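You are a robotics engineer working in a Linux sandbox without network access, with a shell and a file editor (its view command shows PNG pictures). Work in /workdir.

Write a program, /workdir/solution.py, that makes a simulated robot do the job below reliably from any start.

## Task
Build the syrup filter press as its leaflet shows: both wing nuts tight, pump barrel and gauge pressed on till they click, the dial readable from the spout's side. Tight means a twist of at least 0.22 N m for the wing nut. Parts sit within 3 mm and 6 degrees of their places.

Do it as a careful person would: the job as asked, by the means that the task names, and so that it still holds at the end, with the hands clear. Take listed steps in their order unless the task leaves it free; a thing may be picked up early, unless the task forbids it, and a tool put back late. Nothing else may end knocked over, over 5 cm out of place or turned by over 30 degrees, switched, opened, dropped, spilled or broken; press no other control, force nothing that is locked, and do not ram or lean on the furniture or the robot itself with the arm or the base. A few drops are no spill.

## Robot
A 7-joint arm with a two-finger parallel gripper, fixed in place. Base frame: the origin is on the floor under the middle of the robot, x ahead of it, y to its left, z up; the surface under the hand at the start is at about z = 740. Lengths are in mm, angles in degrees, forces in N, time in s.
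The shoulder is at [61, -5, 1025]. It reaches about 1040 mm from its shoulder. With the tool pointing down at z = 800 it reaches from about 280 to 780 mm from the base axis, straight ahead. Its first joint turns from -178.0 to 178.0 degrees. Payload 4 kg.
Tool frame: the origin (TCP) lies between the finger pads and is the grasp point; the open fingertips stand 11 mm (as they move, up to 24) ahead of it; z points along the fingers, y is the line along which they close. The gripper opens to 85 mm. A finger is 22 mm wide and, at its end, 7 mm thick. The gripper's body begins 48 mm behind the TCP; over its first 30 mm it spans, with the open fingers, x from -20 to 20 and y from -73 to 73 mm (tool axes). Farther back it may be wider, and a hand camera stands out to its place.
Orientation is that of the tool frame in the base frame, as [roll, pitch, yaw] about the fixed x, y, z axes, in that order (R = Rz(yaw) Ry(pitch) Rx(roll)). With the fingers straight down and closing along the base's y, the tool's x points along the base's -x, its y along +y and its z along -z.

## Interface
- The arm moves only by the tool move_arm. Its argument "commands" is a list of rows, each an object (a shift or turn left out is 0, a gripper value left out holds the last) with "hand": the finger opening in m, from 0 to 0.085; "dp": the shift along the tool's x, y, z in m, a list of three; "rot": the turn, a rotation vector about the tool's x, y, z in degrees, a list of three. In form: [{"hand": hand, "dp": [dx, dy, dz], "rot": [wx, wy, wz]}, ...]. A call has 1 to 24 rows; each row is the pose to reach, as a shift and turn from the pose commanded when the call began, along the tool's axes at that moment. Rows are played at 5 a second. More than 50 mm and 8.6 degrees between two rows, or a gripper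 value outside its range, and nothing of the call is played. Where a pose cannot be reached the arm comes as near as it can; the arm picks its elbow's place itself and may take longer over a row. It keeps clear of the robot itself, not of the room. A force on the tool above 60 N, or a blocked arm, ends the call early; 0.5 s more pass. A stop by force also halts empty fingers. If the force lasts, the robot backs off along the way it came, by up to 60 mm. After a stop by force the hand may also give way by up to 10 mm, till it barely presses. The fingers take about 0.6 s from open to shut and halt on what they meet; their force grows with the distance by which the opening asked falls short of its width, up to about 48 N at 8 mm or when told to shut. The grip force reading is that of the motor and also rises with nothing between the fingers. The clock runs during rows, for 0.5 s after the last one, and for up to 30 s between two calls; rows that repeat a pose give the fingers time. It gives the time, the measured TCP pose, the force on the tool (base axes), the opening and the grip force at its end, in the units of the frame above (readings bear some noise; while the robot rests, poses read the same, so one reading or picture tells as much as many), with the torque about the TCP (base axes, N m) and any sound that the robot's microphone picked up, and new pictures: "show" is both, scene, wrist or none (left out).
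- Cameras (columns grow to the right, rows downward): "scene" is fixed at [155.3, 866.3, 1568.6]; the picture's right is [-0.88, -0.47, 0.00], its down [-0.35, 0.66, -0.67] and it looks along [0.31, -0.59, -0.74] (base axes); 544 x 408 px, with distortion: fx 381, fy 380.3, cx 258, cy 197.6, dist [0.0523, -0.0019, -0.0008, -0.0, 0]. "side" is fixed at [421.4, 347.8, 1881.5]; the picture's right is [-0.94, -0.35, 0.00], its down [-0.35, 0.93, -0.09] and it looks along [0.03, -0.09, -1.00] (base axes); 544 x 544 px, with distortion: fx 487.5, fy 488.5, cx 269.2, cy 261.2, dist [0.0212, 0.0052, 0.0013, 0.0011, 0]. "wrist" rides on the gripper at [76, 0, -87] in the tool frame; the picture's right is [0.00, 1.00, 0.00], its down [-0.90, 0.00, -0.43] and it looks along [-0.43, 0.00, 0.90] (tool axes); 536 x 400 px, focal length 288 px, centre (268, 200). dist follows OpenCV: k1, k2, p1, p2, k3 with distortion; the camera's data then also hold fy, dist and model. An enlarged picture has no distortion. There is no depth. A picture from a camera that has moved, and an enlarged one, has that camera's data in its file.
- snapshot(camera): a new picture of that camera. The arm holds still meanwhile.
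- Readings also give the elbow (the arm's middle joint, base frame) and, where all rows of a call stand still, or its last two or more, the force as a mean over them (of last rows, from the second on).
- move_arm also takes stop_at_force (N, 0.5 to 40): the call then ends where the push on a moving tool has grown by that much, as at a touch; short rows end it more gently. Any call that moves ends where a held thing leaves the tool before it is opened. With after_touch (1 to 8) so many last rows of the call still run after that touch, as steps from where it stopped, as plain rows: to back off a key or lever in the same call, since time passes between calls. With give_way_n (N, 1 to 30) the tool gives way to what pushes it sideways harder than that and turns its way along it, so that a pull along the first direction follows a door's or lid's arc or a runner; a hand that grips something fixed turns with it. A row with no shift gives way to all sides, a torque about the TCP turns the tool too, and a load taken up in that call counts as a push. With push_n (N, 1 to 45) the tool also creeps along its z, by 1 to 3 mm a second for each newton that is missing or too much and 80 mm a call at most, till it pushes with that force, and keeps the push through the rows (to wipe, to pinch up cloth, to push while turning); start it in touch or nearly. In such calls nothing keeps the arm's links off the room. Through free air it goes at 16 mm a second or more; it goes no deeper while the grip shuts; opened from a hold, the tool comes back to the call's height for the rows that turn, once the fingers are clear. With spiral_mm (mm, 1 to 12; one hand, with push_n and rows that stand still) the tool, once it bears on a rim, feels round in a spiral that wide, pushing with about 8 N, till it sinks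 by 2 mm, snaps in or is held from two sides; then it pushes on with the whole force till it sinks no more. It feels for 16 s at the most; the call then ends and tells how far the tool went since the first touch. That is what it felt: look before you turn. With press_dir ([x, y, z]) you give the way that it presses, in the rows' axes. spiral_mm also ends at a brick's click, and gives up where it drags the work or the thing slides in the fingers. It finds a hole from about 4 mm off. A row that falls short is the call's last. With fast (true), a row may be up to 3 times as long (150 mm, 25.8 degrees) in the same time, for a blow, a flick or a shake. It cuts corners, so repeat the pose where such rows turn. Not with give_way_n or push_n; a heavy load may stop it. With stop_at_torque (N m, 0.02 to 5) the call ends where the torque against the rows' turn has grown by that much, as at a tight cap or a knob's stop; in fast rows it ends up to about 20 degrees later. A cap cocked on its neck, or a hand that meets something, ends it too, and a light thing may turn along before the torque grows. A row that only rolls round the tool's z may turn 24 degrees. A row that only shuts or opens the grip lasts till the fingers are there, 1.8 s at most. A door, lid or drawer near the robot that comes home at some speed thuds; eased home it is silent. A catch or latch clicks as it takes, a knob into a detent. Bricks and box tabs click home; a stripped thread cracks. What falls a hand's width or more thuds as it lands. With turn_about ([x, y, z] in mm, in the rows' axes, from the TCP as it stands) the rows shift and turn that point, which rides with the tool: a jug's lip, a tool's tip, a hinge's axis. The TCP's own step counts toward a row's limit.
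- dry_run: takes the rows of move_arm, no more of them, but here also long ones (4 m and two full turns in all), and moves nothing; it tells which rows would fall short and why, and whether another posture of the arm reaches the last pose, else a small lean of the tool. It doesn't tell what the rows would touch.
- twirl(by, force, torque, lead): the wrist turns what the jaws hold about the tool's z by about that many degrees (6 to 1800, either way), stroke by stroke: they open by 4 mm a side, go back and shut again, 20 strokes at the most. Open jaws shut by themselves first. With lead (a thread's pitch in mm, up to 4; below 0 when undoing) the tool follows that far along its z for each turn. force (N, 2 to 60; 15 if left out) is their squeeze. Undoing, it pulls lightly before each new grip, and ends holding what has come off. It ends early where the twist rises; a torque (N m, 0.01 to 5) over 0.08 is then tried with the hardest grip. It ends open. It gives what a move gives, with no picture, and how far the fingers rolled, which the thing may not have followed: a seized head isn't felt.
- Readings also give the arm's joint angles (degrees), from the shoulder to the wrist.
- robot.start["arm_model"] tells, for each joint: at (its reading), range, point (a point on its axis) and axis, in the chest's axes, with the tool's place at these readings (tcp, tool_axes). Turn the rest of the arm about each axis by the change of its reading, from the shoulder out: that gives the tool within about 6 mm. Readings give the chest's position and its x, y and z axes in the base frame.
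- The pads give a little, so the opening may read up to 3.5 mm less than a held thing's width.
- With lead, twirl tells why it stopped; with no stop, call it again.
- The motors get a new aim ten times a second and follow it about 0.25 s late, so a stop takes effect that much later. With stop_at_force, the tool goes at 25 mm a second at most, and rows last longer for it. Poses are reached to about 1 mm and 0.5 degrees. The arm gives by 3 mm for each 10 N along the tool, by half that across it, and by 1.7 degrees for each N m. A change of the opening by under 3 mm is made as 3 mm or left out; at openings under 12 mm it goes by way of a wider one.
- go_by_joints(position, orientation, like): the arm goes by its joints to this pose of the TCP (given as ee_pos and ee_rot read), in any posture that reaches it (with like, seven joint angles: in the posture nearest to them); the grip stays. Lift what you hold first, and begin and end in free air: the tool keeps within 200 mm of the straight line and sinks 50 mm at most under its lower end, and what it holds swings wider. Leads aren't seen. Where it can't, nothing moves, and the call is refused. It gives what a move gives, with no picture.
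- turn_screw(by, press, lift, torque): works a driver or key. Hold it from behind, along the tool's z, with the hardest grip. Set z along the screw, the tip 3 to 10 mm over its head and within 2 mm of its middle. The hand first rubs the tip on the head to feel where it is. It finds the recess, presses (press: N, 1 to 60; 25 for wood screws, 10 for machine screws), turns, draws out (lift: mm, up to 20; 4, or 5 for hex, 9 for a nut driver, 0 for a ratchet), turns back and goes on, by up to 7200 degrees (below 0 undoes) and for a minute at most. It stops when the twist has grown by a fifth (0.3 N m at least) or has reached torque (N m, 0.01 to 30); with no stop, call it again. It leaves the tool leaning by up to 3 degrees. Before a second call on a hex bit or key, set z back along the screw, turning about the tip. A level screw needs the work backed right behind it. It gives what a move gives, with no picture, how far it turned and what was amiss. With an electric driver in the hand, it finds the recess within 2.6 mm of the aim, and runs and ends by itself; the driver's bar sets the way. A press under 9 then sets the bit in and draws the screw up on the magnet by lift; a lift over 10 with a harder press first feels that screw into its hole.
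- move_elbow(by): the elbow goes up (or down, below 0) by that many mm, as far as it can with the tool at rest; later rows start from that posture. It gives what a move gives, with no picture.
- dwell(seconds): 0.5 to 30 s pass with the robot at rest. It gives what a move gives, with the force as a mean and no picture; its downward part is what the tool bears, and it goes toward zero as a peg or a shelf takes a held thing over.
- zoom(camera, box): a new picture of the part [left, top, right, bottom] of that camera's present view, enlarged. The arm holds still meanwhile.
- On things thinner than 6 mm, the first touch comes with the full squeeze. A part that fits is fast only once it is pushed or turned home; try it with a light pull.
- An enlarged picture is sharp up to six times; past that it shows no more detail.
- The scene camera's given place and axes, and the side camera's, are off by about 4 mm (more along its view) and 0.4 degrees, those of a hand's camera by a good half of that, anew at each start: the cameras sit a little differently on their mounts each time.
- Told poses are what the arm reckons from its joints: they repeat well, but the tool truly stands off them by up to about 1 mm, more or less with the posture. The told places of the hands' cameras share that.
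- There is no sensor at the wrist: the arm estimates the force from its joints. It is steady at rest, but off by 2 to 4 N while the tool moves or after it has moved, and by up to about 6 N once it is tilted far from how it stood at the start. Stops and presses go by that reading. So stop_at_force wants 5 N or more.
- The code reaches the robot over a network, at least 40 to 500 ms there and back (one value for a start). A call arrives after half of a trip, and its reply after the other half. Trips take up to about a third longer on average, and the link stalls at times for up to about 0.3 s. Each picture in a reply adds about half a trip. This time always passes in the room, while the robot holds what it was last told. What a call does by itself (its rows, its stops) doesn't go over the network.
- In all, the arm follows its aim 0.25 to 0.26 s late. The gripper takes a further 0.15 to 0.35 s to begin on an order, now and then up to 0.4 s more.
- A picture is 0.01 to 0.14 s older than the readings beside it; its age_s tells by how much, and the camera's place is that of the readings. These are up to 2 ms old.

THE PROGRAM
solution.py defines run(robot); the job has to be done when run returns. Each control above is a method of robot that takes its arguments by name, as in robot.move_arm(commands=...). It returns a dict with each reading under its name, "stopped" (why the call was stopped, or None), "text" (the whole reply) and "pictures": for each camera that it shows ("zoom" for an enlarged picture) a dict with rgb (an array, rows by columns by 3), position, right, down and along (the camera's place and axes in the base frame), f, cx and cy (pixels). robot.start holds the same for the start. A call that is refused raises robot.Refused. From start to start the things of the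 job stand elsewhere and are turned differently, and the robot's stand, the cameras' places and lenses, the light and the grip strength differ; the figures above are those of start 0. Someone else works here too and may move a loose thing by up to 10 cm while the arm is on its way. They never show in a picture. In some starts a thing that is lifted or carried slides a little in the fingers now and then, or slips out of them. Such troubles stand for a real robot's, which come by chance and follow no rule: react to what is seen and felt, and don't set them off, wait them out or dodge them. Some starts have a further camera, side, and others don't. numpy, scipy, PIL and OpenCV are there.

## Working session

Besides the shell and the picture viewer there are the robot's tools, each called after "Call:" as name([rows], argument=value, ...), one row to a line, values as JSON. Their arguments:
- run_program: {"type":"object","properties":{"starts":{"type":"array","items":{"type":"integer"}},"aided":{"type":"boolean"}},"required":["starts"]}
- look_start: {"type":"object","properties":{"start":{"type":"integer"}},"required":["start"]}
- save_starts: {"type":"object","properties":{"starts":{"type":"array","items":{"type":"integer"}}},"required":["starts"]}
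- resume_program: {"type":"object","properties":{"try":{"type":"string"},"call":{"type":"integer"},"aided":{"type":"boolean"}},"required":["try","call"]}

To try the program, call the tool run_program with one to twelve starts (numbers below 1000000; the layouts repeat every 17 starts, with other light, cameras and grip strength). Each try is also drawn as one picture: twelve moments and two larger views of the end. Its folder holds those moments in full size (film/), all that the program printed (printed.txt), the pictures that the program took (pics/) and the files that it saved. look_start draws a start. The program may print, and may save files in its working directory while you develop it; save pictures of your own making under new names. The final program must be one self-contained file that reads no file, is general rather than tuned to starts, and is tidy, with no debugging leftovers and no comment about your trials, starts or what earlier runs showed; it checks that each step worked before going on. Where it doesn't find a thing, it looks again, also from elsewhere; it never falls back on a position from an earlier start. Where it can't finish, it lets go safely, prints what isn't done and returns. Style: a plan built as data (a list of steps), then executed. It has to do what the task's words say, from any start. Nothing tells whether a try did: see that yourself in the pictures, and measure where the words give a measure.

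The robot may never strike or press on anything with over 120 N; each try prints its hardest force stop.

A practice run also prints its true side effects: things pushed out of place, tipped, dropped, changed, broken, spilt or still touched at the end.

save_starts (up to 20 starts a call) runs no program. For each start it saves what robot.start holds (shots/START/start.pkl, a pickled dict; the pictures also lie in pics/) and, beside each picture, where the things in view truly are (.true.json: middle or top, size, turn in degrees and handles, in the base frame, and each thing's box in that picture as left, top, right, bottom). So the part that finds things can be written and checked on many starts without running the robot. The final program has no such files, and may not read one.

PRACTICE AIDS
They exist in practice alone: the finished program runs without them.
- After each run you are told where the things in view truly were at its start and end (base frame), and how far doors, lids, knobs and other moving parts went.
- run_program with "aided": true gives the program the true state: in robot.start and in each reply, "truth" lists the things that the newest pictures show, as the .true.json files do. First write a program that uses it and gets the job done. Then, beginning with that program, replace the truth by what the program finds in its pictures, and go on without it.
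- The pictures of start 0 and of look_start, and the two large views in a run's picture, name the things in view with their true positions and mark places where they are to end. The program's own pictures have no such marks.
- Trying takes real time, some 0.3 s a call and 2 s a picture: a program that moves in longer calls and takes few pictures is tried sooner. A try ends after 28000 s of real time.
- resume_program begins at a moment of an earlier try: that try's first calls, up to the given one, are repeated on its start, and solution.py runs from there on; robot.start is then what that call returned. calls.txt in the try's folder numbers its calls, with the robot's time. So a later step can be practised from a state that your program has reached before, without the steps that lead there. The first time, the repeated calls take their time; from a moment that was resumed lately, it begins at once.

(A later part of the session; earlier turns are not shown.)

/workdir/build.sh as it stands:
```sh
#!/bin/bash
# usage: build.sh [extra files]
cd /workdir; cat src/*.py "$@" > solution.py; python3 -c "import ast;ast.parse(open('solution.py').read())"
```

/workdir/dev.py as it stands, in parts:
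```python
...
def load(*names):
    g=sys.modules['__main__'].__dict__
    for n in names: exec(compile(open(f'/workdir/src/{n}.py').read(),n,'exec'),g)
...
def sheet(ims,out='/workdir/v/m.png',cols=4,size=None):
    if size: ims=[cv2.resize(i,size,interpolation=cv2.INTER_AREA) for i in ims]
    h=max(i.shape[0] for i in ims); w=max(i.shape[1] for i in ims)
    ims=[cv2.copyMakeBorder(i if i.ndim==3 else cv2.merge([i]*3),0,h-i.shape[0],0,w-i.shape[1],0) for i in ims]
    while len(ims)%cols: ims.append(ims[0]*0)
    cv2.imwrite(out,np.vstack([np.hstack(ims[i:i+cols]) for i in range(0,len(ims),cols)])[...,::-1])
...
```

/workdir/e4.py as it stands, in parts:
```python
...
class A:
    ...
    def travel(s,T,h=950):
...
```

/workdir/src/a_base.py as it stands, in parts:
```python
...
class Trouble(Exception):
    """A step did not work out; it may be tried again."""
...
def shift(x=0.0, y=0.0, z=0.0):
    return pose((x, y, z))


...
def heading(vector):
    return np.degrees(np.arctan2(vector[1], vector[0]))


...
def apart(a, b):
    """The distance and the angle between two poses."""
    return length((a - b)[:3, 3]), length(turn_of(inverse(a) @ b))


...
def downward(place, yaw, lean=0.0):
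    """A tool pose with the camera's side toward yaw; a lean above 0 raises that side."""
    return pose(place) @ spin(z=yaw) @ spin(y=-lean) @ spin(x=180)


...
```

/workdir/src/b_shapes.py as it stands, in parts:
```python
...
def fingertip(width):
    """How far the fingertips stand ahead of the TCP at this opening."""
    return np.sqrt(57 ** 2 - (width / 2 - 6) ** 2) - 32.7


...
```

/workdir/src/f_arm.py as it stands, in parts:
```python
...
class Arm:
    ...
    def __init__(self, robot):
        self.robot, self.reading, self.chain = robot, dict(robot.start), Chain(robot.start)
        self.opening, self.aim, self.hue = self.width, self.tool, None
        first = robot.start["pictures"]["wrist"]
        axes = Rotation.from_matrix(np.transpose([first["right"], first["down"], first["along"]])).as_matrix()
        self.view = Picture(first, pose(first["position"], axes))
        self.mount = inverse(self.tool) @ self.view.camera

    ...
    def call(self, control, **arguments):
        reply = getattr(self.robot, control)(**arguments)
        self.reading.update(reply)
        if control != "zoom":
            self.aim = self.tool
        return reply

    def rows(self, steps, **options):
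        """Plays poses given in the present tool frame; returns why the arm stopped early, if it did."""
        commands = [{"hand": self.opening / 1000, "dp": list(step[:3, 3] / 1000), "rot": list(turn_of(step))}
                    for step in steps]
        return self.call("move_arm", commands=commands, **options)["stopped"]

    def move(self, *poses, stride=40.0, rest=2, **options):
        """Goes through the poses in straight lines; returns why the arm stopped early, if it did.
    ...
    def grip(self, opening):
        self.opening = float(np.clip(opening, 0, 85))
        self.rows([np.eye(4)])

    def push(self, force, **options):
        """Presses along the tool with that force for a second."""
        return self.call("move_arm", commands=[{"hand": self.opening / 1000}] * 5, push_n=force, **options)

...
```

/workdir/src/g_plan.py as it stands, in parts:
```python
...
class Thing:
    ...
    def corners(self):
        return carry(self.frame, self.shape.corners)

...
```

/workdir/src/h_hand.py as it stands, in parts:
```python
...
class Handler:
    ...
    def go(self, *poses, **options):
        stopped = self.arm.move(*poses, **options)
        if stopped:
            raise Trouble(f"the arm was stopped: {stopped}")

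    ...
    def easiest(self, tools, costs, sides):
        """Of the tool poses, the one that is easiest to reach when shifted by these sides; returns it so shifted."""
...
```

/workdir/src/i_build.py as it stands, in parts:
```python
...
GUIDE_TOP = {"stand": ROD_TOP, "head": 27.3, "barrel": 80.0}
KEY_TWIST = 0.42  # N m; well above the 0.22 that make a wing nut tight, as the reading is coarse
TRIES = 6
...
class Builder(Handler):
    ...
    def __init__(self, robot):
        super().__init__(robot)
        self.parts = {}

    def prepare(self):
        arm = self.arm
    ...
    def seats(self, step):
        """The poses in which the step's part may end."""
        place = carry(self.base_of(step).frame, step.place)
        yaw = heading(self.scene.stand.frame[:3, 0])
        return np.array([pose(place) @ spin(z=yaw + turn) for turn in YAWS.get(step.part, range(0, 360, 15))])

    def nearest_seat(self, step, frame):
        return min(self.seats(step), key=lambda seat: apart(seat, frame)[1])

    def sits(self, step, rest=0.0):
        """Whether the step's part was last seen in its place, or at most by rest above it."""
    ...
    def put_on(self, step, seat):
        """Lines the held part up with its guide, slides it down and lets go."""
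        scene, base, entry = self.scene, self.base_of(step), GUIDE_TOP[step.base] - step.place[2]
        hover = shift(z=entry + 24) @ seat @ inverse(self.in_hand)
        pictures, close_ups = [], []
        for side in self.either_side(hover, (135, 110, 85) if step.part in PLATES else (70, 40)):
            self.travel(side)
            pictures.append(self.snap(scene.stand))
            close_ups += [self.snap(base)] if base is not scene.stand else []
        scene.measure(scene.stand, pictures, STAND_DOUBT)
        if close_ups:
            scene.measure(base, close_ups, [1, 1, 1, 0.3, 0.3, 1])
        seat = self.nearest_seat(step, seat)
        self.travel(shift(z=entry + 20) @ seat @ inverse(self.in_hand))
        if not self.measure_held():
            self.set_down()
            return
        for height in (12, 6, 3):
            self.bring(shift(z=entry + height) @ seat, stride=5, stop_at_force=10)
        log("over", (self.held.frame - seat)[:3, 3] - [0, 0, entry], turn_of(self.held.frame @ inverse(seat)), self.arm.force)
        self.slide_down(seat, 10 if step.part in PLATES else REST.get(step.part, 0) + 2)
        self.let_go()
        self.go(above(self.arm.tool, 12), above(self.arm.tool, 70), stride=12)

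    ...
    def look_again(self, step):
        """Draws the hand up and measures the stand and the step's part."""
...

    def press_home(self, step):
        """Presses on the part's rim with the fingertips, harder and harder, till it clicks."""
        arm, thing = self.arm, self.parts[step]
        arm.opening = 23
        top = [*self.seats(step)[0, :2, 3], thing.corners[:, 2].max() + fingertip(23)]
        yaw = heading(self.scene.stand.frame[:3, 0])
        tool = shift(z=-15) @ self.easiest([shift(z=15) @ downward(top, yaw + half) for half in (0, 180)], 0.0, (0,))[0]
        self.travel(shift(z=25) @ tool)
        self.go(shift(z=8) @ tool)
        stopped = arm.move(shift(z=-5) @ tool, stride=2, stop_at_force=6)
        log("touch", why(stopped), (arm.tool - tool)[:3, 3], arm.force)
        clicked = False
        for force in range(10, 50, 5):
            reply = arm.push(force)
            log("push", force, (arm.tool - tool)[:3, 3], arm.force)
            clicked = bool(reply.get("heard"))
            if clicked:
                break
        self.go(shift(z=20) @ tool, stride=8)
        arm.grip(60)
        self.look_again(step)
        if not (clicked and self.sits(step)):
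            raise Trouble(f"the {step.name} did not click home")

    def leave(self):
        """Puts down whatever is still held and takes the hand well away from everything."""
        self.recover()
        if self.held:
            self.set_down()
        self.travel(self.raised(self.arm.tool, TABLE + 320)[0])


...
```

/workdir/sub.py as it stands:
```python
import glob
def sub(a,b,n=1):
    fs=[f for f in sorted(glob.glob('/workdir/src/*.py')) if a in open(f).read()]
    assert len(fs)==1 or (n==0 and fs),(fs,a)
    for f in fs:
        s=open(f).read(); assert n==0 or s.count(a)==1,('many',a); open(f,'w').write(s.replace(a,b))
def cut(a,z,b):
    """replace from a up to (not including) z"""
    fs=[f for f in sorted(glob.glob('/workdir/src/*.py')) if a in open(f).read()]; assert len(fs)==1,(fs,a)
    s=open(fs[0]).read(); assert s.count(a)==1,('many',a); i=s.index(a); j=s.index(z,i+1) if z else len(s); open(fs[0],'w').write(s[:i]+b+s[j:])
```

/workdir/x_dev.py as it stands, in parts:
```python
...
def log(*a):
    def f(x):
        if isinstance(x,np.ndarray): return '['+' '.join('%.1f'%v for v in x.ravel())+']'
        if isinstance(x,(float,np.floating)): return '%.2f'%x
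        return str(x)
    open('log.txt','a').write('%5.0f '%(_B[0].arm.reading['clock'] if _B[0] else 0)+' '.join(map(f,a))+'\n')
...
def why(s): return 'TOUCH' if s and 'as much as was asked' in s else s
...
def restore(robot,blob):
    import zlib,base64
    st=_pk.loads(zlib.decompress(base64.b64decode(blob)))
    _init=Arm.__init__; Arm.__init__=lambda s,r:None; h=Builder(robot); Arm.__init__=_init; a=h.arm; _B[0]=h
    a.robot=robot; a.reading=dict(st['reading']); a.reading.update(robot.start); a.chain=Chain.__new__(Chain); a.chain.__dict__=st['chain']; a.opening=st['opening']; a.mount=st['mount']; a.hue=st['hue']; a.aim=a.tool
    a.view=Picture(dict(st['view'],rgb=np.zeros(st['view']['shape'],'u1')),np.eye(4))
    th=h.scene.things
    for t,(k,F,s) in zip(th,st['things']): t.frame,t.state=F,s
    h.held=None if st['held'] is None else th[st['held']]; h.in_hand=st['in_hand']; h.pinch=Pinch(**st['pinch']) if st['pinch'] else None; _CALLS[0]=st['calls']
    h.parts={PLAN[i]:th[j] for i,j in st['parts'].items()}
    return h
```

```bash
cd /workdir; grep -rh "HEARD" runs/*/log.txt | cut -c7-200 | sort | uniq -c; grep -rhi "heard\|snap" runs/*/printed.txt | cut -c1-300 | sort | uniq -c | head; grep -n "push\|touch" runs/013_start5/log.txt runs/012_start5/log.txt runs/011_start5/log.txt 2>/dev/null | cut -c1-220 | head -30
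```

```text
      1    HEARD snap
runs/013_start5/log.txt:46:638.8 push 10 [0.2 -0.3 1.9] [-1.4 -2.7 9.8] 23.10
runs/013_start5/log.txt:47:640.4 push 15 [0.3 -0.3 1.8] [-2.1 -3.9 14.9] 23.80
runs/013_start5/log.txt:48:642.0 push 20 [0.6 0.0 1.8] [-3.1 -5.2 20.4] 23.80
runs/013_start5/log.txt:49:643.5 push 25 [0.6 0.1 1.8] [-3.8 -6.2 25.6] 24.10
runs/013_start5/log.txt:51:645.7 push 30 [0.9 2.5 1.0] [-6.0 -1.6 28.4] 20.10
runs/012_start5/log.txt:16:598.4 push 10 [-0.8 -0.4 2.8 -0.0 -0.1 0.1] [-4.4 -1.8 10.8] ([], None)
runs/012_start5/log.txt:17:600.5 push 20 [-1.0 -0.4 2.7 -0.1 0.2 0.1] [-6.2 -2.6 19.5] ([], None)
runs/012_start5/log.txt:18:602.7 push 30 [-0.9 -0.7 0.6 -0.1 0.3 0.1] [-7.4 -4.8 28.6] (['heard: snap'], None)
runs/012_start5/log.txt:19:604.9 push 40 [-2.4 -2.0 -10.9 -0.2 0.4 0.1] [-8.1 -3.1 40.3] ([], None)
runs/012_start5/log.txt:20:607.1 push 45 [-2.4 -2.0 -10.9 -0.2 0.4 0.2] [-8.8 -3.9 44.1] ([], None)
```

```bash
cd /workdir; ls v start0/pics pics | head -80; sed -n 1,30p runs/012_start5/log.txt | cut -c1-200; sed -n 40,60p runs/013_start5/log.txt | cut -c1-200; cat e5.py | head -70
```

```text
pics:

start0/pics:
000_scene.json
000_scene.png
000_side.json
000_side.png
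000_wrist.json
000_wrist.png

v:
a.png
a.txt
all_scene_0.png
all_scene_1.png
all_side_0.png
all_side_1.png
all_wrist_0.png
all_wrist_1.png
b.txt
f1.txt
f2.txt
m.png
m14.png
m15.png
m2.png
563.7 torques [30.0 36.0 24.0 29.0 39.0 19.0 -9.0 -4.0 -18.0 -34.0 -32.0 -5.0] [('filter', -137.0), ('wing n', 31.0), ('wing n', -136.0)]
566.8 sight stand 0.76 [0.8 1.3 0.3] [0.2 -0.1 0.0]
566.8 ===== gauge
574.5 sight gauge 0.84 [0.5 -0.3 0.3] [0.0 -0.2 -0.1]
576.4 sight gauge 0.84 [0.0 0.3 -0.0] [-0.1 0.1 -0.0]
581.0 at grip None [0.1 -0.1 -0.4] [-1.3 0.2 2.2]
582.9 gripped 36.00 50.10 [-2.7 1.1 3.2]
589.9 sight stand 0.82 [-0.4 -0.3 0.2] [-0.1 0.1 0.2]
589.9 held gauge 0.91 [-0.1 -0.2 -0.1] [-0.0 -0.4 -0.0]
589.9 sight head 0.79 [0.6 0.6 -0.9] [0.3 -0.9 0.3]
589.9 head [1.3 -0.5 106.2] [0.1 -0.5 0.5]
592.0 over [0.6 -0.2 26.9 -0.4 0.0 0.1]
593.4 over [0.5 0.7 18.3 0.1 -0.1 0.1]
596.2 enter TOUCH [-0.3 -0.2 3.0 0.1 -0.1 0.1] [-2.8 0.4 2.2]
596.2 CHECKPOINT gauge 295
598.4 push 10 [-0.8 -0.4 2.8 -0.0 -0.1 0.1] [-4.4 -1.8 10.8] ([], None)
600.5 push 20 [-1.0 -0.4 2.7 -0.1 0.2 0.1] [-6.2 -2.6 19.5] ([], None)
602.7 push 30 [-0.9 -0.7 0.6 -0.1 0.3 0.1] [-7.4 -4.8 28.6] (['heard: snap'], None)
604.9 push 40 [-2.4 -2.0 -10.9 -0.2 0.4 0.1] [-8.1 -3.1 40.3] ([], None)
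607.1 push 45 [-2.4 -2.0 -10.9 -0.2 0.4 0.2] [-8.8 -3.9 44.1] ([], None)
607.1 held gauge 0.43 [-1.9 -0.4 -1.8] [0.3 5.2 -0.0]
607.1 [-4.0 -3.1 -9.1 3.7 -3.0 0.2]
610.4 sight gauge 0.33 [0.4 -2.1 0.0] [0.1 -0.2 0.3]
610.4 end [20.3 -3.4 110.9] [3.7 -3.0 0.2]
610.4 ===== barrel
617.2 sight barrel 0.58 [0.6 0.3 -0.9] [0.4 0.1 -0.0]
619.0 sight barrel 0.60 [-0.0 0.1 0.4] [-0.2 -0.1 0.1]
623.5 at grip None [-0.0 0.6 0.2] [-1.6 0.3 0.2]
624.7 gripped 32.70 42.50 [0.2 0.4 2.9]
626.3 lean 39.80 [513.0 358.0 740.0]
628.3 over [-0.3 0.4 16.5 -0.1 0.3 0.1]
630.4 enter TOUCH [0.1 -0.5 9.2 -0.0 0.4 0.1] [-1.4 -1.3 0.9]
630.4 CHECKPOINT gauge 340
632.8 sight gauge 0.54 [3.5 0.5 -1.3] [0.2 -0.9 -0.1]
632.8 loose [21.4 1.3 128.8] [0.4 1.2 0.0]
637.2 TOUCH [0.1 -0.8 2.0]
638.8 push 10 [0.2 -0.3 1.9] [-1.4 -2.7 9.8] 23.10
640.4 push 15 [0.3 -0.3 1.8] [-2.1 -3.9 14.9] 23.80
642.0 push 20 [0.6 0.0 1.8] [-3.1 -5.2 20.4] 23.80
643.5 push 25 [0.6 0.1 1.8] [-3.8 -6.2 25.6] 24.10
645.7    HEARD snap
645.7 push 30 [0.9 2.5 1.0] [-6.0 -1.6 28.4] 20.10
648.3 sight gauge 0.59 [0.1 0.1 -1.1] [0.4 -0.7 0.0]
648.3 end [21.3 1.3 127.7] [0.6 2.0 0.1]
648.3 ===== barrel
TABLE=740.
PARTS=("pad","frame","waffle","head","nut","gauge","barrel","plunger","stand")
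def run(robot):
    h=Handler(robot); arm=h.arm; _ARM[0]=arm
    h.things=true_things(robot.start['truth'])
    arm.grip(85); log('cal',arm.calibrate(),arm.mount[:3,3],turn_of(arm.mount))
    stand=[t for t in h.things if t.kind=='stand'][0]
    for t in h.things:
        if t.kind=='frame' and t.true['tilt']>1:
            tools=np.array([downward(t.middle+[0,0,150],heading(t.frame[:3,0])+y) for y in(0,180)])
            h.travel(tools[strain(arm.chain,tools)[1].argmin()])
            p=arm.snap(carry(t.frame,t.shape.corners)*[1,1,1]); t.frame,q=fit(t.shape,t.frame,[p],[3,3,3,8,8,3],t.frame,reach=14); log('tilt',q,t.tilt,t.true['tilt'])
    z=50
    for k in ['pad','frame','pad','waffle','pad','frame','pad','head']:
        t=[t for t in h.things if t.kind==k and t.seat is None][0]
        seats=[shift(z=z)@spin(z=y) for y in ([0] if k=='head' else [0,180])]
        log('=====',k)
        move=h.take(t,lambda:choose_move(arm,h.relief(t),t,[stand.frame@s for s in seats],True))
        seat=inverse(stand.frame)@move.goal
        def at(height,y=0): return stand.frame@shift(y=y,z=height-z)@seat
        h.travel(at(ROD_TOP+25,85)@inverse(h.in_hand)); h.sight(stand)
        h.travel(at(ROD_TOP+22)@inverse(h.in_hand)); h.sight_held()
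        for hh in (12,6,3):
            h.bring(at(ROD_TOP+hh),stride=5); e=inverse(at(ROD_TOP+hh))@arm.tool@h.in_hand; log('over',e[:3,3],turn_of(e),arm.force)
        keep(arm.snap(carry(at(ROD_TOP+3),ring(12,0,(66*np.sign((inverse(at(0))@arm.tool@arm.mount)[0,3]),0)))),stand.shape,stand.frame)
        s=h.bring(at(ROD_TOP-12),stride=3,stop_at_force=8); e=inverse(at(0))@arm.tool@h.in_hand; log('enter',why(s),e[:3,3],turn_of(e),arm.force,np.array(arm.reading['wrist_torque']))
        if s: return
        s=h.bring(at(z+12),stride=5,stop_at_force=12); e=inverse(at(z))@arm.tool@h.in_hand; log('slide',why(s),e[:3,3],turn_of(e),arm.force)
        s=h.bring(at(z-3),stride=2,stop_at_force=6); e=inverse(at(z))@arm.tool@h.in_hand; log('seat',why(s),e[:3,3],turn_of(e),arm.force)
        h.let_go(12); t.seat=seat; t.frame=stand.frame@seat; z+=THICKNESS[k]
        h.go(above(arm.tool,100)); h.sight(t); h.sight(stand)
    checkpoint(h,'stack')
    for t in h.things:
        if t.kind in('nut','gauge','barrel','plunger','head','stand'):
            for y in ((0,120,240) if t.kind in('head','stand') else (0,)):
                tools=np.array([downward(t.middle+[0,0,90],y+yy,l) for yy in ((0,30) if y or t.kind in('head','stand') else range(0,360,30)) for l in(0,20)])
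                c=strain(arm.chain,tools)[1]
                if np.isfinite(c.min()): h.travel(tools[c.argmin()]); h.sight(t)
```

```bash
cd /workdir; sed -n 26,41p runs/013_start5/log.txt | cut -c1-200; sed -n 55,90p runs/013_start5/log.txt | cut -c1-200; ls runs/013_start5 | grep -v "^k[0-9]"; sed -n 1,80p e6.py
```

```text
594.1 14 tool -166.6 nut -152.2 0.77 861.35 -0.14 0.00 40.50 [-0.1 1.1 4.6]
596.0 15 tool -174.6 nut -152.2 0.75 861.54 0.07 0.00 41.00 [-2.4 0.2 3.3]
597.4 open tool -174.6 nut -152.8 0.77 861.61 0.01 30.00 0.10 [-1.7 0.0 0.7]
598.9 sight stand 0.73 [0.9 0.5 0.0] [0.1 0.0 0.2]
598.9 ===== gauge
609.9 sight gauge 0.82 [-0.1 0.0 -0.1] [0.1 -0.1 -0.1]
611.8 sight gauge 0.74 [-0.1 0.2 0.2] [0.1 0.1 -0.0]
616.3 at grip None [0.1 -0.4 0.1] [-1.5 0.1 1.8]
618.1 gripped 36.00 49.70 [-0.3 -0.5 1.3]
624.8 sight stand 0.86 [-0.8 0.5 0.2] [0.0 0.1 -0.1]
624.8 held gauge 0.87 [-1.1 -0.0 -0.3] [-0.3 -0.2 -0.0]
624.8 sight head 0.75 [0.6 0.6 -1.3] [0.4 -1.0 0.2]
624.8 head [1.3 -0.4 106.1] [0.2 -0.2 0.4]
627.0 over [0.2 0.5 25.2 -0.1 0.3 0.1]
628.3 over [-0.3 0.4 16.5 -0.1 0.3 0.1]
630.4 enter TOUCH [0.1 -0.5 9.2 -0.0 0.4 0.1] [-1.4 -1.3 0.9]
calls.txt
cp_gauge.pkl
film.png
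log.txt
printed.txt
solution.py
TABLE=740.
PARTS=("pad","frame","waffle","head","nut","gauge","barrel","plunger","stand")
def tail(r): return r['text'].split('chest axes')[1].split('\n',1)[1:] , r['stopped']
def run(robot):
    h=restore(robot,BLOB,Handler); arm=h.arm
    stand=[t for t in h.things if t.kind=='stand'][0]; t=h.held
    h.things.append(Thing('plate tray',pose((536,193,740))@spin(z=-49)))
    def roll(by,rate=24,dz=0,**k):
        n=int(np.ceil(abs(by)/rate)); return arm.rows([shift(z=dz*(i+1)/n)@spin(z=by*(i+1)/n) for i in range(n)]+[shift(z=dz)@spin(z=by)]*2,**k)
    def see(tag):
        p=arm.snap(carry(arm.tool@h.in_hand,t.shape.corners)); F,q=fit(t.shape,t.frame,[p],[2,2,2,1,1,10],arm.tool); t.frame=F; keep(p,t.shape,F)
        log(tag,'tool %.1f nut %.1f'%(heading(arm.tool[:3,0]),heading(F[:3,0])),q,F[2,3],arm.reading['wrist_torque'][2],arm.width,arm.reading['finger_force'],arm.force)
    t.frame=arm.tool@h.in_hand; see('open'); arm.grip(0); see('shut')
    for i in range(7): roll(5,2); see(i)
    arm.grip(50); see('open')
    h.go(shift(z=25)@arm.tool); h.go(pose(t.frame[:3,3]+[0,0,45])@spin(z=heading(t.frame[:3,0])+90)@spin(x=180)@spin(z=0) if abs(wrap(heading(t.frame[:3,0])+90-heading(arm.tool[:3,0])))<100 else pose(t.frame[:3,3]+[0,0,45])@spin(z=heading(t.frame[:3,0])-90)@spin(x=180))
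    arm.grip(28); h.go(shift(z=-17)@arm.tool,stride=4); arm.grip(0); see('boss')
    for i in range(16):
        roll(8,2); see(i)
        if abs(arm.reading['wrist_torque'][2])>1.5: break
    arm.grip(30); see('open'); h.held=None; h.go(above(arm.tool,70)); h.sight(stand)
    for k,x,z in(('gauge',GAUGE_X,121),('barrel',PUMP_X,121),('plunger',PUMP_X,133)):
        t=[t for t in h.things if t.kind==k][0]; log('=====',k)
        if k=='barrel':
            def choose(): return choose_move(arm,h.relief(t),t,goals,False)
            goals=h.resting(t,np.eye(3)); move=h.take(t,choose); log('lean',angle(arm.tool[:3,2],-UP),move.goal[:3,3]); h.set_down(move)
        move=h.take(t,lambda:choose_move(arm,h.relief(t),t,[stand.frame@shift(x,0,z+(75 if k=='plunger' else 15))@spin(z=y) for y in ([0] if k=='gauge' else range(0,360,30))],True))
        seat=inverse(stand.frame)@move.goal; seat[2,3]=z
        def at(hh): return stand.frame@shift(z=hh)@seat
        def where(): e=inverse(at(0))@arm.tool@h.in_hand; return np.r_[e[:3,3],turn_of(e)]
        e0=70 if k=='plunger' else 13
        h.travel(at(e0+25)@inverse(h.in_hand)); h.sight(stand); h.sight_held()
        head=[t for t in h.things if t.kind=='head'][0]; h.sight(head); d=inverse(stand.frame)@head.frame; log('head',d[:3,3],turn_of(d)); seat[:2,3]=carry(d,[x,0,0])[:2]
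        for hh in (12,4): h.bring(at(e0+hh),stride=5); log('over',where())
        s=h.bring(at(-8),stride=2 if k!='plunger' else 4,stop_at_force=6); log('enter',why(s),where(),arm.force)
        checkpoint(h,k)
        if k=='plunger':
            for f in (10,20): r=arm.call('move_arm',commands=[dict(hand=arm.opening/1000)]*10,push_n=f); log('push',f,where(),arm.force)
        h.let_go(12); t.seat=seat; h.go(above(arm.tool,30)); h.sight(t); d=inverse(stand.frame)@t.frame; log('loose',d[:3,3],turn_of(d))
        if k=='plunger': break
        arm.grip(23); top=t.shape.corners[:,2].max(); T=downward(carry(at(0),[0,0,top+fingertip(23)]),heading(arm.tool[:3,0])); h.go(shift(z=9)@T); s=arm.move(shift(z=-3)@T,stride=2,stop_at_force=6); log(why(s),(arm.tool-T)[:3,3])
        for f in (10,15,20,25,30,35,40,45):
            r=arm.call('move_arm',commands=[dict(hand=arm.opening/1000)]*5,push_n=f); log('push',f,(arm.tool-T)[:3,3],arm.force,arm.width)
            if r.get('heard'): break
        h.go(shift(z=50)@arm.tool); arm.grip(50); h.sight(t); d=inverse(stand.frame)@t.frame; log('end',d[:3,3],turn_of(d))
```

```bash
cd /workdir; export OMP_NUM_THREADS=1; ls runs/013_start5 | tr '\n' ' '; grep -n '"gauge"' runs/013_start5/solution.py | head; sed -n '/^def run/,$p' runs/013_start5/solution.py | sed -n 14,45p | cut -c1-260; cat runs/013_start5/printed.txt | tail -5
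```

```text
calls.txt cp_gauge.pkl film.png k001.pkl k002.pkl k003.pkl k004.pkl k005.pkl k006.pkl k007.pkl k008.pkl k009.pkl k010.pkl k011.pkl k012.pkl k013.pkl k014.pkl k015.pkl k016.pkl k017.pkl k018.pkl k019.pkl k020.pkl k021.pkl k022.pkl k023.pkl k024.pkl k025.pkl k026.pkl k027.pkl k028.pkl k029.pkl k030.pkl k031.pkl k032.pkl k033.pkl k034.pkl k035.pkl k036.pkl log.txt printed.txt solution.py 237:    "gauge": Shape([("brass", turned([(8, 0), (8, 15)])), (None, turned([(18, 15), (18, 27.5), (16, 29)]))],
657:    width, heights, depths = {"gauge": (36, (21,), (9.0, 6.0)), "barrel": (33, (60, 45), (9.0, 5.0)),
934:PARTS=("pad","frame","waffle","head","nut","gauge","barrel","plunger","stand")
    arm.grip(28); h.go(shift(z=-17)@arm.tool,stride=4); arm.grip(0); see('boss')
    for i in range(16):
        roll(8,2); see(i)
        if abs(arm.reading['wrist_torque'][2])>1.5: break
    arm.grip(30); see('open'); h.held=None; h.go(above(arm.tool,70)); h.sight(stand)
    for k,x,z in(('gauge',GAUGE_X,121),('barrel',PUMP_X,121),('plunger',PUMP_X,133)):
        t=[t for t in h.things if t.kind==k][0]; log('=====',k)
        if k=='barrel':
            def choose(): return choose_move(arm,h.relief(t),t,goals,False)
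            goals=h.resting(t,np.eye(3)); move=h.take(t,choose); log('lean',angle(arm.tool[:3,2],-UP),move.goal[:3,3]); h.set_down(move)
        move=h.take(t,lambda:choose_move(arm,h.relief(t),t,[stand.frame@shift(x,0,z+(75 if k=='plunger' else 15))@spin(z=y) for y in ([0] if k=='gauge' else range(0,360,30))],True))
        seat=inverse(stand.frame)@move.goal; seat[2,3]=z
        def at(hh): return stand.frame@shift(z=hh)@seat
        def where(): e=inverse(at(0))@arm.tool@h.in_hand; return np.r_[e[:3,3],turn_of(e)]
        e0=70 if k=='plunger' else 13
        h.travel(at(e0+25)@inverse(h.in_hand)); h.sight(stand); h.sight_held()
        head=[t for t in h.things if t.kind=='head'][0]; h.sight(head); d=inverse(stand.frame)@head.frame; log('head',d[:3,3],turn_of(d)); seat[:2,3]=carry(d,[x,0,0])[:2]
        for hh in (12,4): h.bring(at(e0+hh),stride=5); log('over',where())
        s=h.bring(at(-8),stride=2 if k!='plunger' else 4,stop_at_force=6); log('enter',why(s),where(),arm.force)
        checkpoint(h,k)
        if k=='plunger':
            for f in (10,20): r=arm.call('move_arm',commands=[dict(hand=arm.opening/1000)]*10,push_n=f); log('push',f,where(),arm.force)
        h.let_go(12); t.seat=seat; h.go(above(arm.tool,30)); h.sight(t); d=inverse(stand.frame)@t.frame; log('loose',d[:3,3],turn_of(d))
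        if k=='plunger': break
        arm.grip(23); top=t.shape.corners[:,2].max(); T=downward(carry(at(0),[0,0,top+fingertip(23)]),heading(arm.tool[:3,0])); h.go(shift(z=9)@T); s=arm.move(shift(z=-3)@T,stride=2,stop_at_force=6); log(why(s),(arm.tool-T)[:3,3])
        for f in (10,15,20,25,30,35,40,45):
            r=arm.call('move_arm',commands=[dict(hand=arm.opening/1000)]*5,push_n=f); log('push',f,(arm.tool-T)[:3,3],arm.force,arm.width)
            if r.get('heard'): break
        h.go(shift(z=50)@arm.tool); arm.grip(50); h.sight(t); d=inverse(stand.frame)@t.frame; log('end',d[:3,3],turn_of(d))
                                       ~~~~~~^^^^^^^^^^
  File "solution.py", line 819, in take
    tool = thing.frame @ move.hold
                         ^^^^^^^^^
AttributeError: 'NoneType' object has no attribute 'hold'
```

```bash
cd /workdir; export OMP_NUM_THREADS=1; python3 - <<'E'
from dev import *
ims=[]
for n in range(31,37):
    d=pickle.load(open('runs/013_start5/k%03d.pkl'%n,'rb'))
    im=cv2.imdecode(d['png'],1).copy(); cv2.putText(im,'%d %s %s'%(n,d.get('kind'),np.round(d['frame'][:3,3],1)),(4,16),0,.5,(255,0,0),1); ims.append(im)
sheet(ims,cols=3)
E
tail -25 runs/013_start5/calls.txt | cut -c1-200
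```

```text
330 618.1 s move_arm
331 619.7 s move_arm
332 621.1 s move_arm
333 623.6 s go_by_joints
334 624.8 s move_arm
335 624.9 s zoom
336 625.1 s zoom
337 625.3 s zoom
338 627.0 s move_arm
339 628.3 s move_arm
340 630.4 s move_arm
341 631.6 s move_arm
342 632.8 s move_arm
343 632.9 s zoom
344 634.2 s move_arm
345 635.3 s move_arm
346 637.2 s move_arm
347 638.8 s move_arm
348 640.4 s move_arm
349 642.0 s move_arm
350 643.5 s move_arm
351 645.7 s move_arm
352 647.1 s move_arm
353 648.3 s move_arm
354 648.3 s zoom
```

View /workdir/v/m.png

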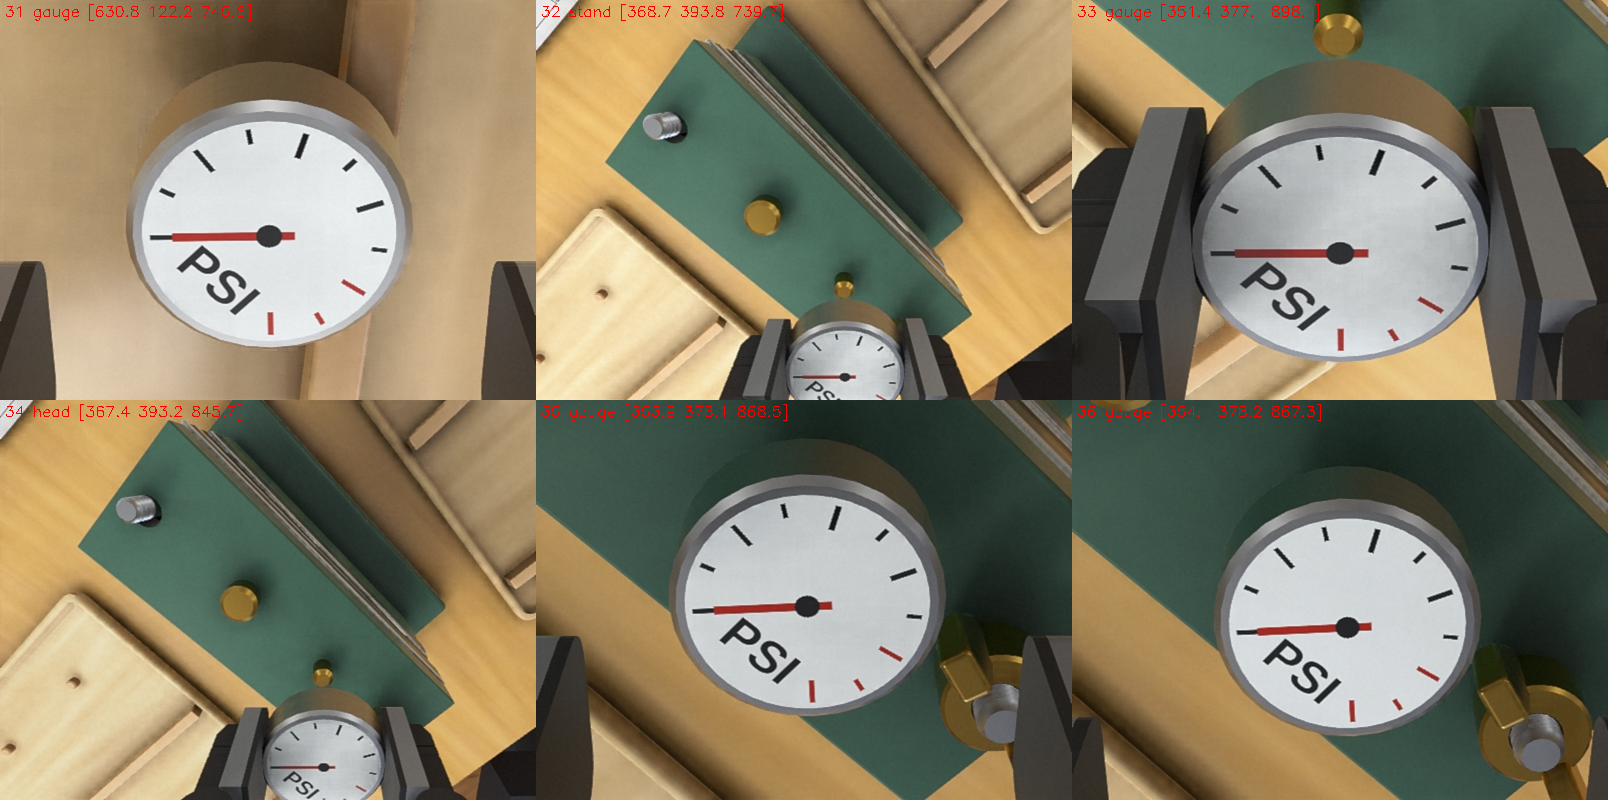

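```bash
cd /workdir; export OMP_NUM_THREADS=1; python3 - <<'E'
from sub import *
sub("""        self.opening, self.aim, self.hue = self.width, self.tool, None
""","""        self.opening, self.aim, self.hue, self.clicks = self.width, self.tool, None, 0
""")
sub("""        self.reading.update(reply)
        if control""","""        self.reading.update(reply)
        self.clicks += any(word in str(reply.get("heard")) for word in ("snap", "click"))
        if control""")
sub("""        self.parts = {}

""","""        self.parts, self.clicks_before = {}, 0

""")
sub("""        seat = self.nearest_seat(step, seat)
        self.travel(shift(z=entry + 20)""","""        seat, self.clicks_before = self.nearest_seat(step, seat), self.arm.clicks
        self.travel(shift(z=entry + 20)""")
cut('''    def press_home(self, step):''','''    def leave(self):''','''    def press_home(self, step):
        """Presses on the part's top with the fingertips, harder and harder, till it clicks."""
        arm, thing = self.arm, self.parts[step]
        arm.opening = PRESS_OPENING[step.part]
        top = [*self.seats(step)[0, :2, 3], thing.corners[:, 2].max() + fingertip(arm.opening)]
        yaw = heading(self.scene.stand.frame[:3, 0])
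        tool = shift(z=-15) @ self.easiest([shift(z=15) @ downward(top, yaw + half) for half in (0, 180)], 0.0, (0,))[0]
        self.travel(shift(z=25) @ tool)
        self.go(shift(z=8) @ tool)
        stopped = arm.move(shift(z=-5) @ tool, stride=2, stop_at_force=6)
        log("touch", why(stopped), (arm.tool - tool)[:3, 3], arm.force)
        for force in (*range(10, 50, 5), None, None):
            if arm.clicks > self.clicks_before or apart(arm.tool, tool)[0] > 8:
                break
            arm.push(force) if force else arm.rows([shift(z=1.5)] * 4)
            log("push", force, (arm.tool - tool)[:3, 3], arm.force, arm.width)
        self.go(shift(z=20) @ tool, stride=8)
        log("up", (arm.tool - tool)[:3, 3], arm.force, arm.width)
        arm.grip(60)
        self.look_again(step)
        if not (arm.clicks > self.clicks_before and self.sits(step)):
            raise Trouble(f"the {step.name} did not click home")

''')
sub("""KEY_TWIST =""","""PRESS_OPENING = {"gauge": 14.0, "barrel": 23.0}
KEY_TWIST =""")
E
sed -i 's/a.aim=a.tool$/a.aim=a.tool; a.clicks=0/' x_dev.py; ./build.sh x_dev.py
```

```text
(no output)
```

Call:
run_program(starts=[17,18,19,20,21])

```text
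start 17: the program crashed; ended at 163 s after 94 calls; force stops 0; side effects: fp pad3 is still touched; fp frame2 is still touched; picture: runs/016_start17/film.png
truly, at the start (base frame, mm): filter press stand middle [541.0, 213.0, 809.0], turned -4.0 degrees; filter pad middle [428.0, 647.0, 760.0], turned 0.0 degrees; open frame middle [361.0, 70.0, 764.0], turned -8.0 degrees; filter pad middle [428.0, 559.0, 760.0], turned 0.0 degrees; waffle plate middle [393.0, -110.0, 764.0], turned 7.0 degrees; filter pad middle [428.0, 471.0, 760.0], turned 0.0 degrees; open frame middle [566.0, -205.0, 757.0], turned -31.0 degrees; filter pad middle [428.0, 383.0, 760.0], turned 0.0 degrees; head plate middle [383.0, -22.0, 771.0], turned 7.0 degrees; pump plunger middle [616.0, -47.0, 792.0], turned 84.0 degrees; wing nut middle [576.0, 612.0, 755.0], turned -111.0 degrees; wing nut middle [558.0, 405.0, 757.0], turned -90.0 degrees; pump barrel middle [517.0, -88.0, 762.0], turned -88.0 degrees; pressure gauge middle [504.0, 63.0, 760.0], turned -83.0 degrees; press plate tray middle [430.0, -61.0, 750.0], turned -83.0 degrees
truly, at the end (base frame, mm): filter press stand middle [541.0, 213.0, 809.0], turned -4.0 degrees; filter pad middle [428.0, 647.0, 760.0], turned 0.0 degrees; open frame middle [361.0, 70.0, 764.0], turned -8.0 degrees; filter pad middle [428.0, 559.0, 760.0], turned 0.0 degrees; waffle plate middle [393.0, -110.0, 764.0], turned 7.0 degrees; filter pad middle [540.0, 213.0, 792.0], turned -3.0 degrees; open frame middle [540.0, 213.0, 805.0], turned -3.0 degrees; filter pad middle [428.0, 383.0, 760.0], turned 0.0 degrees; head plate middle [383.0, -22.0, 771.0], turned 7.0 degrees; pump plunger middle [616.0, -47.0,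 792.0], turned 84.0 degrees; wing nut middle [575.0, 609.0, 755.0], turned -111.0 degrees; wing nut middle [558.0, 405.0, 757.0], turned -90.0 degrees; pump barrel middle [517.0, -88.0, 763.0], turned -88.0 degrees; pressure gauge middle [504.0, 63.0, 760.0], turned -83.0 degrees; filter press leaflet middle [770.0, 207.0, 873.0], turned -94.0 degrees; press plate tray middle [430.0, -61.0, 750.0], turned -83.0 degrees
Traceback (most recent call last):
  File "solution.py", line 1724, in run
    problem = attempt(builder, builder.perform, left[0])
  File "solution.py", line 1710, in attempt
    action(*arguments)
    ~~~~~~^^^^^^^^^^^^
  File "solution.py", line 1514, in perform
    self.put(begun)
    ~~~~~~~~^^^^^^^
  File "solution.py", line 1566, in put
    self.put_on(step, seat)
    ~~~~~~~~~~~^^^^^^^^^^^^
  File "solution.py", line 1597, in put_on
    self.slide_down(seat, 10 if step.part in PLATES else REST.get(step.part, 0) + 2)
    ~~~~~~~~~~~~~~~^^^^^^^^^^^^^^^^^^^^^^^^^^^^^^^^^^^^^^^^^^^^^^^^^^^^^^^^^^^^^^^^^
  File "solution.py", line 1610, in slide_down
    log("spiral", reply["stopped"][18:50], (arm.tool @ self.in_hand - seat)[:3, 3], arm.force)
                  ~~~~~~~~~~~~~~~~^^^^^^^
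TypeError: 'NoneType' object is not subscriptable

start 18: the program ran to its end; ended at 2107 s after 1260 calls; force stops 0; side effects: none; picture: runs/016_start18/film.png
truly, at the start (base frame, mm): filter press stand middle [434.0, 187.0, 809.0], turned 158.0 degrees; filter pad middle [378.0, 597.0, 760.0], turned 0.0 degrees; open frame middle [378.0, 27.0, 764.0], turned 0.0 degrees; filter pad middle [378.0, 509.0, 760.0], turned 0.0 degrees; waffle plate middle [378.0, -149.0, 764.0], turned 0.0 degrees; filter pad middle [378.0, 421.0, 760.0], turned 0.0 degrees; open frame middle [432.0, -257.0, 761.0], turned -22.0 degrees; filter pad middle [378.0, 333.0, 760.0], turned 0.0 degrees; head plate middle [378.0, -61.0, 771.0], turned 0.0 degrees; pump plunger middle [566.0, -181.0, 792.0], turned -87.0 degrees; wing nut middle [526.0, 481.0, 755.0], turned -95.0 degrees; wing nut middle [510.0, 328.0, 755.0], turned 122.0 degrees; pump barrel middle [582.0, -92.0, 756.0], turned 13.0 degrees; pressure gauge middle [494.0, -21.0, 760.0], turned -170.0 degrees; filter press leaflet middle [709.0, 202.0, 873.0], turned -87.0 degrees; filter pad tray middle [420.0, 465.0, 749.0], turned -90.0 degrees
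truly, at the end (base frame, mm): filter press stand middle [434.0, 187.0, 809.0], turned 158.0 degrees; filter pad middle [434.0, 185.0, 826.0], turned -21.0 degrees; open frame middle [434.0, 186.0, 835.0], turned -22.0 degrees; filter pad middle [433.0, 186.0, 843.0], turned -21.0 degrees; waffle plate middle [435.0, 187.0, 818.0], turned -22.0 degrees; filter pad middle [434.0, 186.0, 792.0], turned -22.0 degrees; open frame middle [434.0, 186.0, 801.0], turned -22.0 degrees; filter pad middle [433.0, 187.0, 809.0], turned -22.0 degrees; head plate middle [433.0, 186.0, 859.0], turned 159.0 degrees; pump plunger middle [566.0, -181.0, 792.0], turned -87.0 degrees; wing nut middle [482.0, 404.0, 754.0], turned -130.0 degrees; wing nut middle [510.0, 328.0, 755.0], turned 122.0 degrees; pump barrel middle [582.0, -92.0, 756.0], turned 13.0 degrees; pressure gauge middle [494.0, -21.0, 760.0], turned -170.0 degrees; filter pad tray middle [420.0, 465.0, 749.0], turned -90.0 degrees; filter press leaflet middle [709.0, 202.0, 873.0], turned -87.0 degrees
Stopped, as the nut was not found. Not done: first wing nut, second wing nut, gauge, pump barrel, plunger.

start 19: the program ran to its end; ended at 1626 s after 1049 calls; force stops 0; side effects: none; picture: runs/016_start19/film.png
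truly, at the start (base frame, mm): filter press stand middle [492.0, 177.0, 809.0], turned -92.0 degrees; filter pad middle [428.0, 597.0, 760.0], turned 0.0 degrees; open frame middle [379.0, 19.0, 764.0], turned -1.0 degrees; filter pad middle [428.0, 509.0, 760.0], turned 0.0 degrees; waffle plate middle [376.0, -157.0, 764.0], turned -1.0 degrees; filter pad middle [428.0, 421.0, 760.0], turned 0.0 degrees; open frame middle [481.0, -274.0, 761.0], turned 13.0 degrees; filter pad middle [428.0, 333.0, 760.0], turned 0.0 degrees; head plate middle [377.0, -69.0, 771.0], turned -1.0 degrees; pump plunger middle [635.0, -138.0, 792.0], turned 60.0 degrees; wing nut middle [575.0, 498.0, 755.0], turned -49.0 degrees; wing nut middle [558.0, 355.0, 757.0], turned -90.0 degrees; pump barrel middle [502.0, -153.0, 762.0], turned 95.0 degrees; pressure gauge middle [508.0, -35.0, 760.0], turned -115.0 degrees; filter pad tray middle [470.0, 465.0, 749.0], turned -90.0 degrees
truly, at the end (base frame, mm): filter press stand middle [493.0, 177.0, 809.0], turned -92.0 degrees; filter pad middle [494.0, 177.0, 826.0], turned -92.0 degrees; open frame middle [493.0, 178.0, 835.0], turned 88.0 degrees; filter pad middle [493.0, 178.0, 843.0], turned -92.0 degrees; waffle plate middle [493.0, 178.0, 818.0], turned 88.0 degrees; filter pad middle [492.0, 178.0, 792.0], turned -92.0 degrees; open frame middle [492.0, 178.0, 801.0], turned 88.0 degrees; filter pad middle [493.0, 178.0, 809.0], turned -92.0 degrees; head plate middle [493.0, 177.0, 859.0], turned -92.0 degrees; pump plunger middle [635.0, -138.0, 792.0], turned 60.0 degrees; wing nut middle [432.0, 458.0, 754.0], turned -125.0 degrees; wing nut middle [490.0, 111.0, 873.0], turned -141.0 degrees; pump barrel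 middle [502.0, -153.0, 763.0], turned 95.0 degrees; pressure gauge middle [508.0, -35.0, 760.0], turned -115.0 degrees; filter pad tray middle [474.0, 469.0, 749.0], turned -91.0 degrees
Stopped, as the second wing nut does not stay in its place. Not done: second wing nut, gauge, pump barrel, plunger.

start 20: the program crashed; ended at 308 s after 191 calls; force stops 0; side effects: fp plate is still touched; fp pad3 is still touched; picture: runs/016_start20/film.png
truly, at the start (base frame, mm): filter press stand middle [365.0, 502.0, 809.0], turned -123.0 degrees; filter pad middle [22.0, 725.0, 760.0], turned 45.0 degrees; open frame middle [425.0, 310.0, 764.0], turned 44.0 degrees; filter pad middle [84.0, 663.0, 760.0], turned 45.0 degrees; waffle plate middle [548.0, 183.0, 764.0], turned 44.0 degrees; filter pad middle [146.0, 600.0, 760.0], turned 45.0 degrees; open frame middle [586.0, 88.0, 763.0], turned -142.0 degrees; filter pad middle [208.0, 538.0, 760.0], turned 45.0 degrees; head plate middle [486.0, 247.0, 771.0], turned 44.0 degrees; pump plunger middle [672.0, 279.0, 799.0], turned 122.0 degrees; wing nut middle [253.0, 795.0, 749.0], turned 29.0 degrees; wing nut middle [285.0, 646.0, 757.0], turned -45.0 degrees; pump barrel middle [714.0, 337.0, 756.0], turned -51.0 degrees; pressure gauge middle [559.0, 374.0, 760.0], turned -73.0 degrees; press plate tray middle [547.0, 244.0, 750.0], turned -46.0 degrees
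truly, at the end (base frame, mm): filter press stand middle [365.0, 502.0, 809.0], turned -123.0 degrees; filter pad middle [22.0, 725.0, 760.0], turned 45.0 degrees; open frame middle [425.0, 310.0, 764.0], turned 44.0 degrees; filter pad middle [84.0, 663.0, 760.0], turned 45.0 degrees; waffle plate middle [364.0, 503.0, 824.0], turned 57.0 degrees; filter pad middle [365.0, 503.0, 809.0], turned 56.0 degrees; open frame middle [365.0, 502.0, 801.0], turned -123.0 degrees; filter pad middle [366.0, 502.0, 792.0], turned 57.0 degrees; head plate middle [486.0, 247.0, 771.0], turned 44.0 degrees; pump plunger middle [671.0, 279.0, 799.0], turned 123.0 degrees; wing nut middle [253.0, 795.0, 749.0], turned 29.0 degrees; wing nut middle [285.0, 646.0, 757.0], turned -45.0 degrees; pump barrel middle [714.0, 337.0, 756.0], turned -51.0 degrees; pressure gauge middle [559.0, 374.0, 760.0], turned -73.0 degrees; filter press leaflet middle [563.0, 653.0, 873.0], turned -50.0 degrees; filter pad tray middle [145.0, 661.0, 749.0], turned -45.0 degrees
Traceback (most recent call last):
  File "solution.py", line 1724, in run
    problem = attempt(builder, builder.perform, left[0])
  File "solution.py", line 1710, in attempt
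    action(*arguments)
    ~~~~~~^^^^^^^^^^^^
  File "solution.py", line 1514, in perform
    self.put(begun)
    ~~~~~~~~^^^^^^^
  File "solution.py", line 1566, in put
    self.put_on(step, seat)
    ~~~~~~~~~~~^^^^^^^^^^^^
  File "solution.py", line 1597, in put_on
    self.slide_down(seat, 10 if step.part in PLATES else REST.get(step.part, 0) + 2)
    ~~~~~~~~~~~~~~~^^^^^^^^^^^^^^^^^^^^^^^^^^^^^^^^^^^^^^^^^^^^^^^^^^^^^^^^^^^^^^^^^
  File "solution.py", line 1610, in slide_down
    log("spiral", reply["stopped"][18:50], (arm.tool @ self.in_hand - seat)[:3, 3], arm.force)
                  ~~~~~~~~~~~~~~~~^^^^^^^
TypeError: 'NoneType' object is not subscriptable

start 21: the program crashed; ended at 255 s after 135 calls; force stops 0; side effects: fp pad3 is still touched; fp frame2 is still touched; picture: runs/016_start21/film.png
truly, at the start (base frame, mm): filter press stand middle [383.0, 489.0, 809.0], turned -113.0 degrees; filter pad middle [22.0, 725.0, 760.0], turned 45.0 degrees; open frame middle [415.0, 312.0, 764.0], turned 47.0 degrees; filter pad middle [84.0, 663.0, 760.0], turned 45.0 degrees; waffle plate middle [545.0, 193.0, 764.0], turned 47.0 degrees; filter pad middle [146.0, 600.0, 760.0], turned 45.0 degrees; open frame middle [660.0, 191.0, 762.0], turned -136.0 degrees; filter pad middle [208.0, 538.0, 760.0], turned 45.0 degrees; head plate middle [480.0, 253.0, 771.0], turned 47.0 degrees; pump plunger middle [641.0, 408.0, 792.0], turned -105.0 degrees; wing nut middle [234.0, 808.0, 749.0], turned 57.0 degrees; wing nut middle [285.0, 646.0, 757.0], turned -45.0 degrees; pump barrel middle [710.0, 343.0, 756.0], turned -157.0 degrees; pressure gauge middle [516.0, 397.0, 760.0], turned -43.0 degrees
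truly, at the end (base frame, mm): filter press stand middle [383.0, 489.0, 809.0], turned -113.0 degrees; filter pad middle [382.0, 490.0, 792.0], turned -113.0 degrees; open frame middle [415.0, 312.0, 764.0], turned 47.0 degrees; filter pad middle [84.0, 663.0, 760.0], turned 45.0 degrees; waffle plate middle [545.0, 193.0, 764.0], turned 47.0 degrees; filter pad middle [383.0, 488.0, 815.0], turned 67.0 degrees; open frame middle [382.0, 490.0, 801.0], turned -113.0 degrees; filter pad middle [208.0, 538.0, 760.0], turned 45.0 degrees; head plate middle [480.0, 253.0, 771.0], turned 47.0 degrees; pump plunger middle [641.0, 408.0, 792.0], turned -105.0 degrees; wing nut middle [234.0, 808.0, 749.0], turned 57.0 degrees; wing nut middle [285.0, 646.0, 757.0], turned -45.0 degrees; pump barrel middle [710.0, 343.0, 756.0], turned -157.0 degrees; pressure gauge middle [516.0, 397.0, 760.0], turned -43.0 degrees; filter press leaflet middle [521.0, 690.0, 873.0], turned -46.0 degrees; press plate tray middle [541.0, 254.0, 750.0], turned -43.0 degrees
Traceback (most recent call last):
  File "solution.py", line 1724, in run
    problem = attempt(builder, builder.perform, left[0])
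  File "solution.py", line 1710, in attempt
    action(*arguments)
    ~~~~~~^^^^^^^^^^^^
  File "solution.py", line 1514, in perform
    self.put(begun)
    ~~~~~~~~^^^^^^^
  File "solution.py", line 1566, in put
    self.put_on(step, seat)
    ~~~~~~~~~~~^^^^^^^^^^^^
  File "solution.py", line 1597, in put_on
    self.slide_down(seat, 10 if step.part in PLATES else REST.get(step.part, 0) + 2)
    ~~~~~~~~~~~~~~~^^^^^^^^^^^^^^^^^^^^^^^^^^^^^^^^^^^^^^^^^^^^^^^^^^^^^^^^^^^^^^^^^
  File "solution.py", line 1610, in slide_down
    log("spiral", reply["stopped"][18:50], (arm.tool @ self.in_hand - seat)[:3, 3], arm.force)
                  ~~~~~~~~~~~~~~~~^^^^^^^
TypeError: 'NoneType' object is not subscriptable
```

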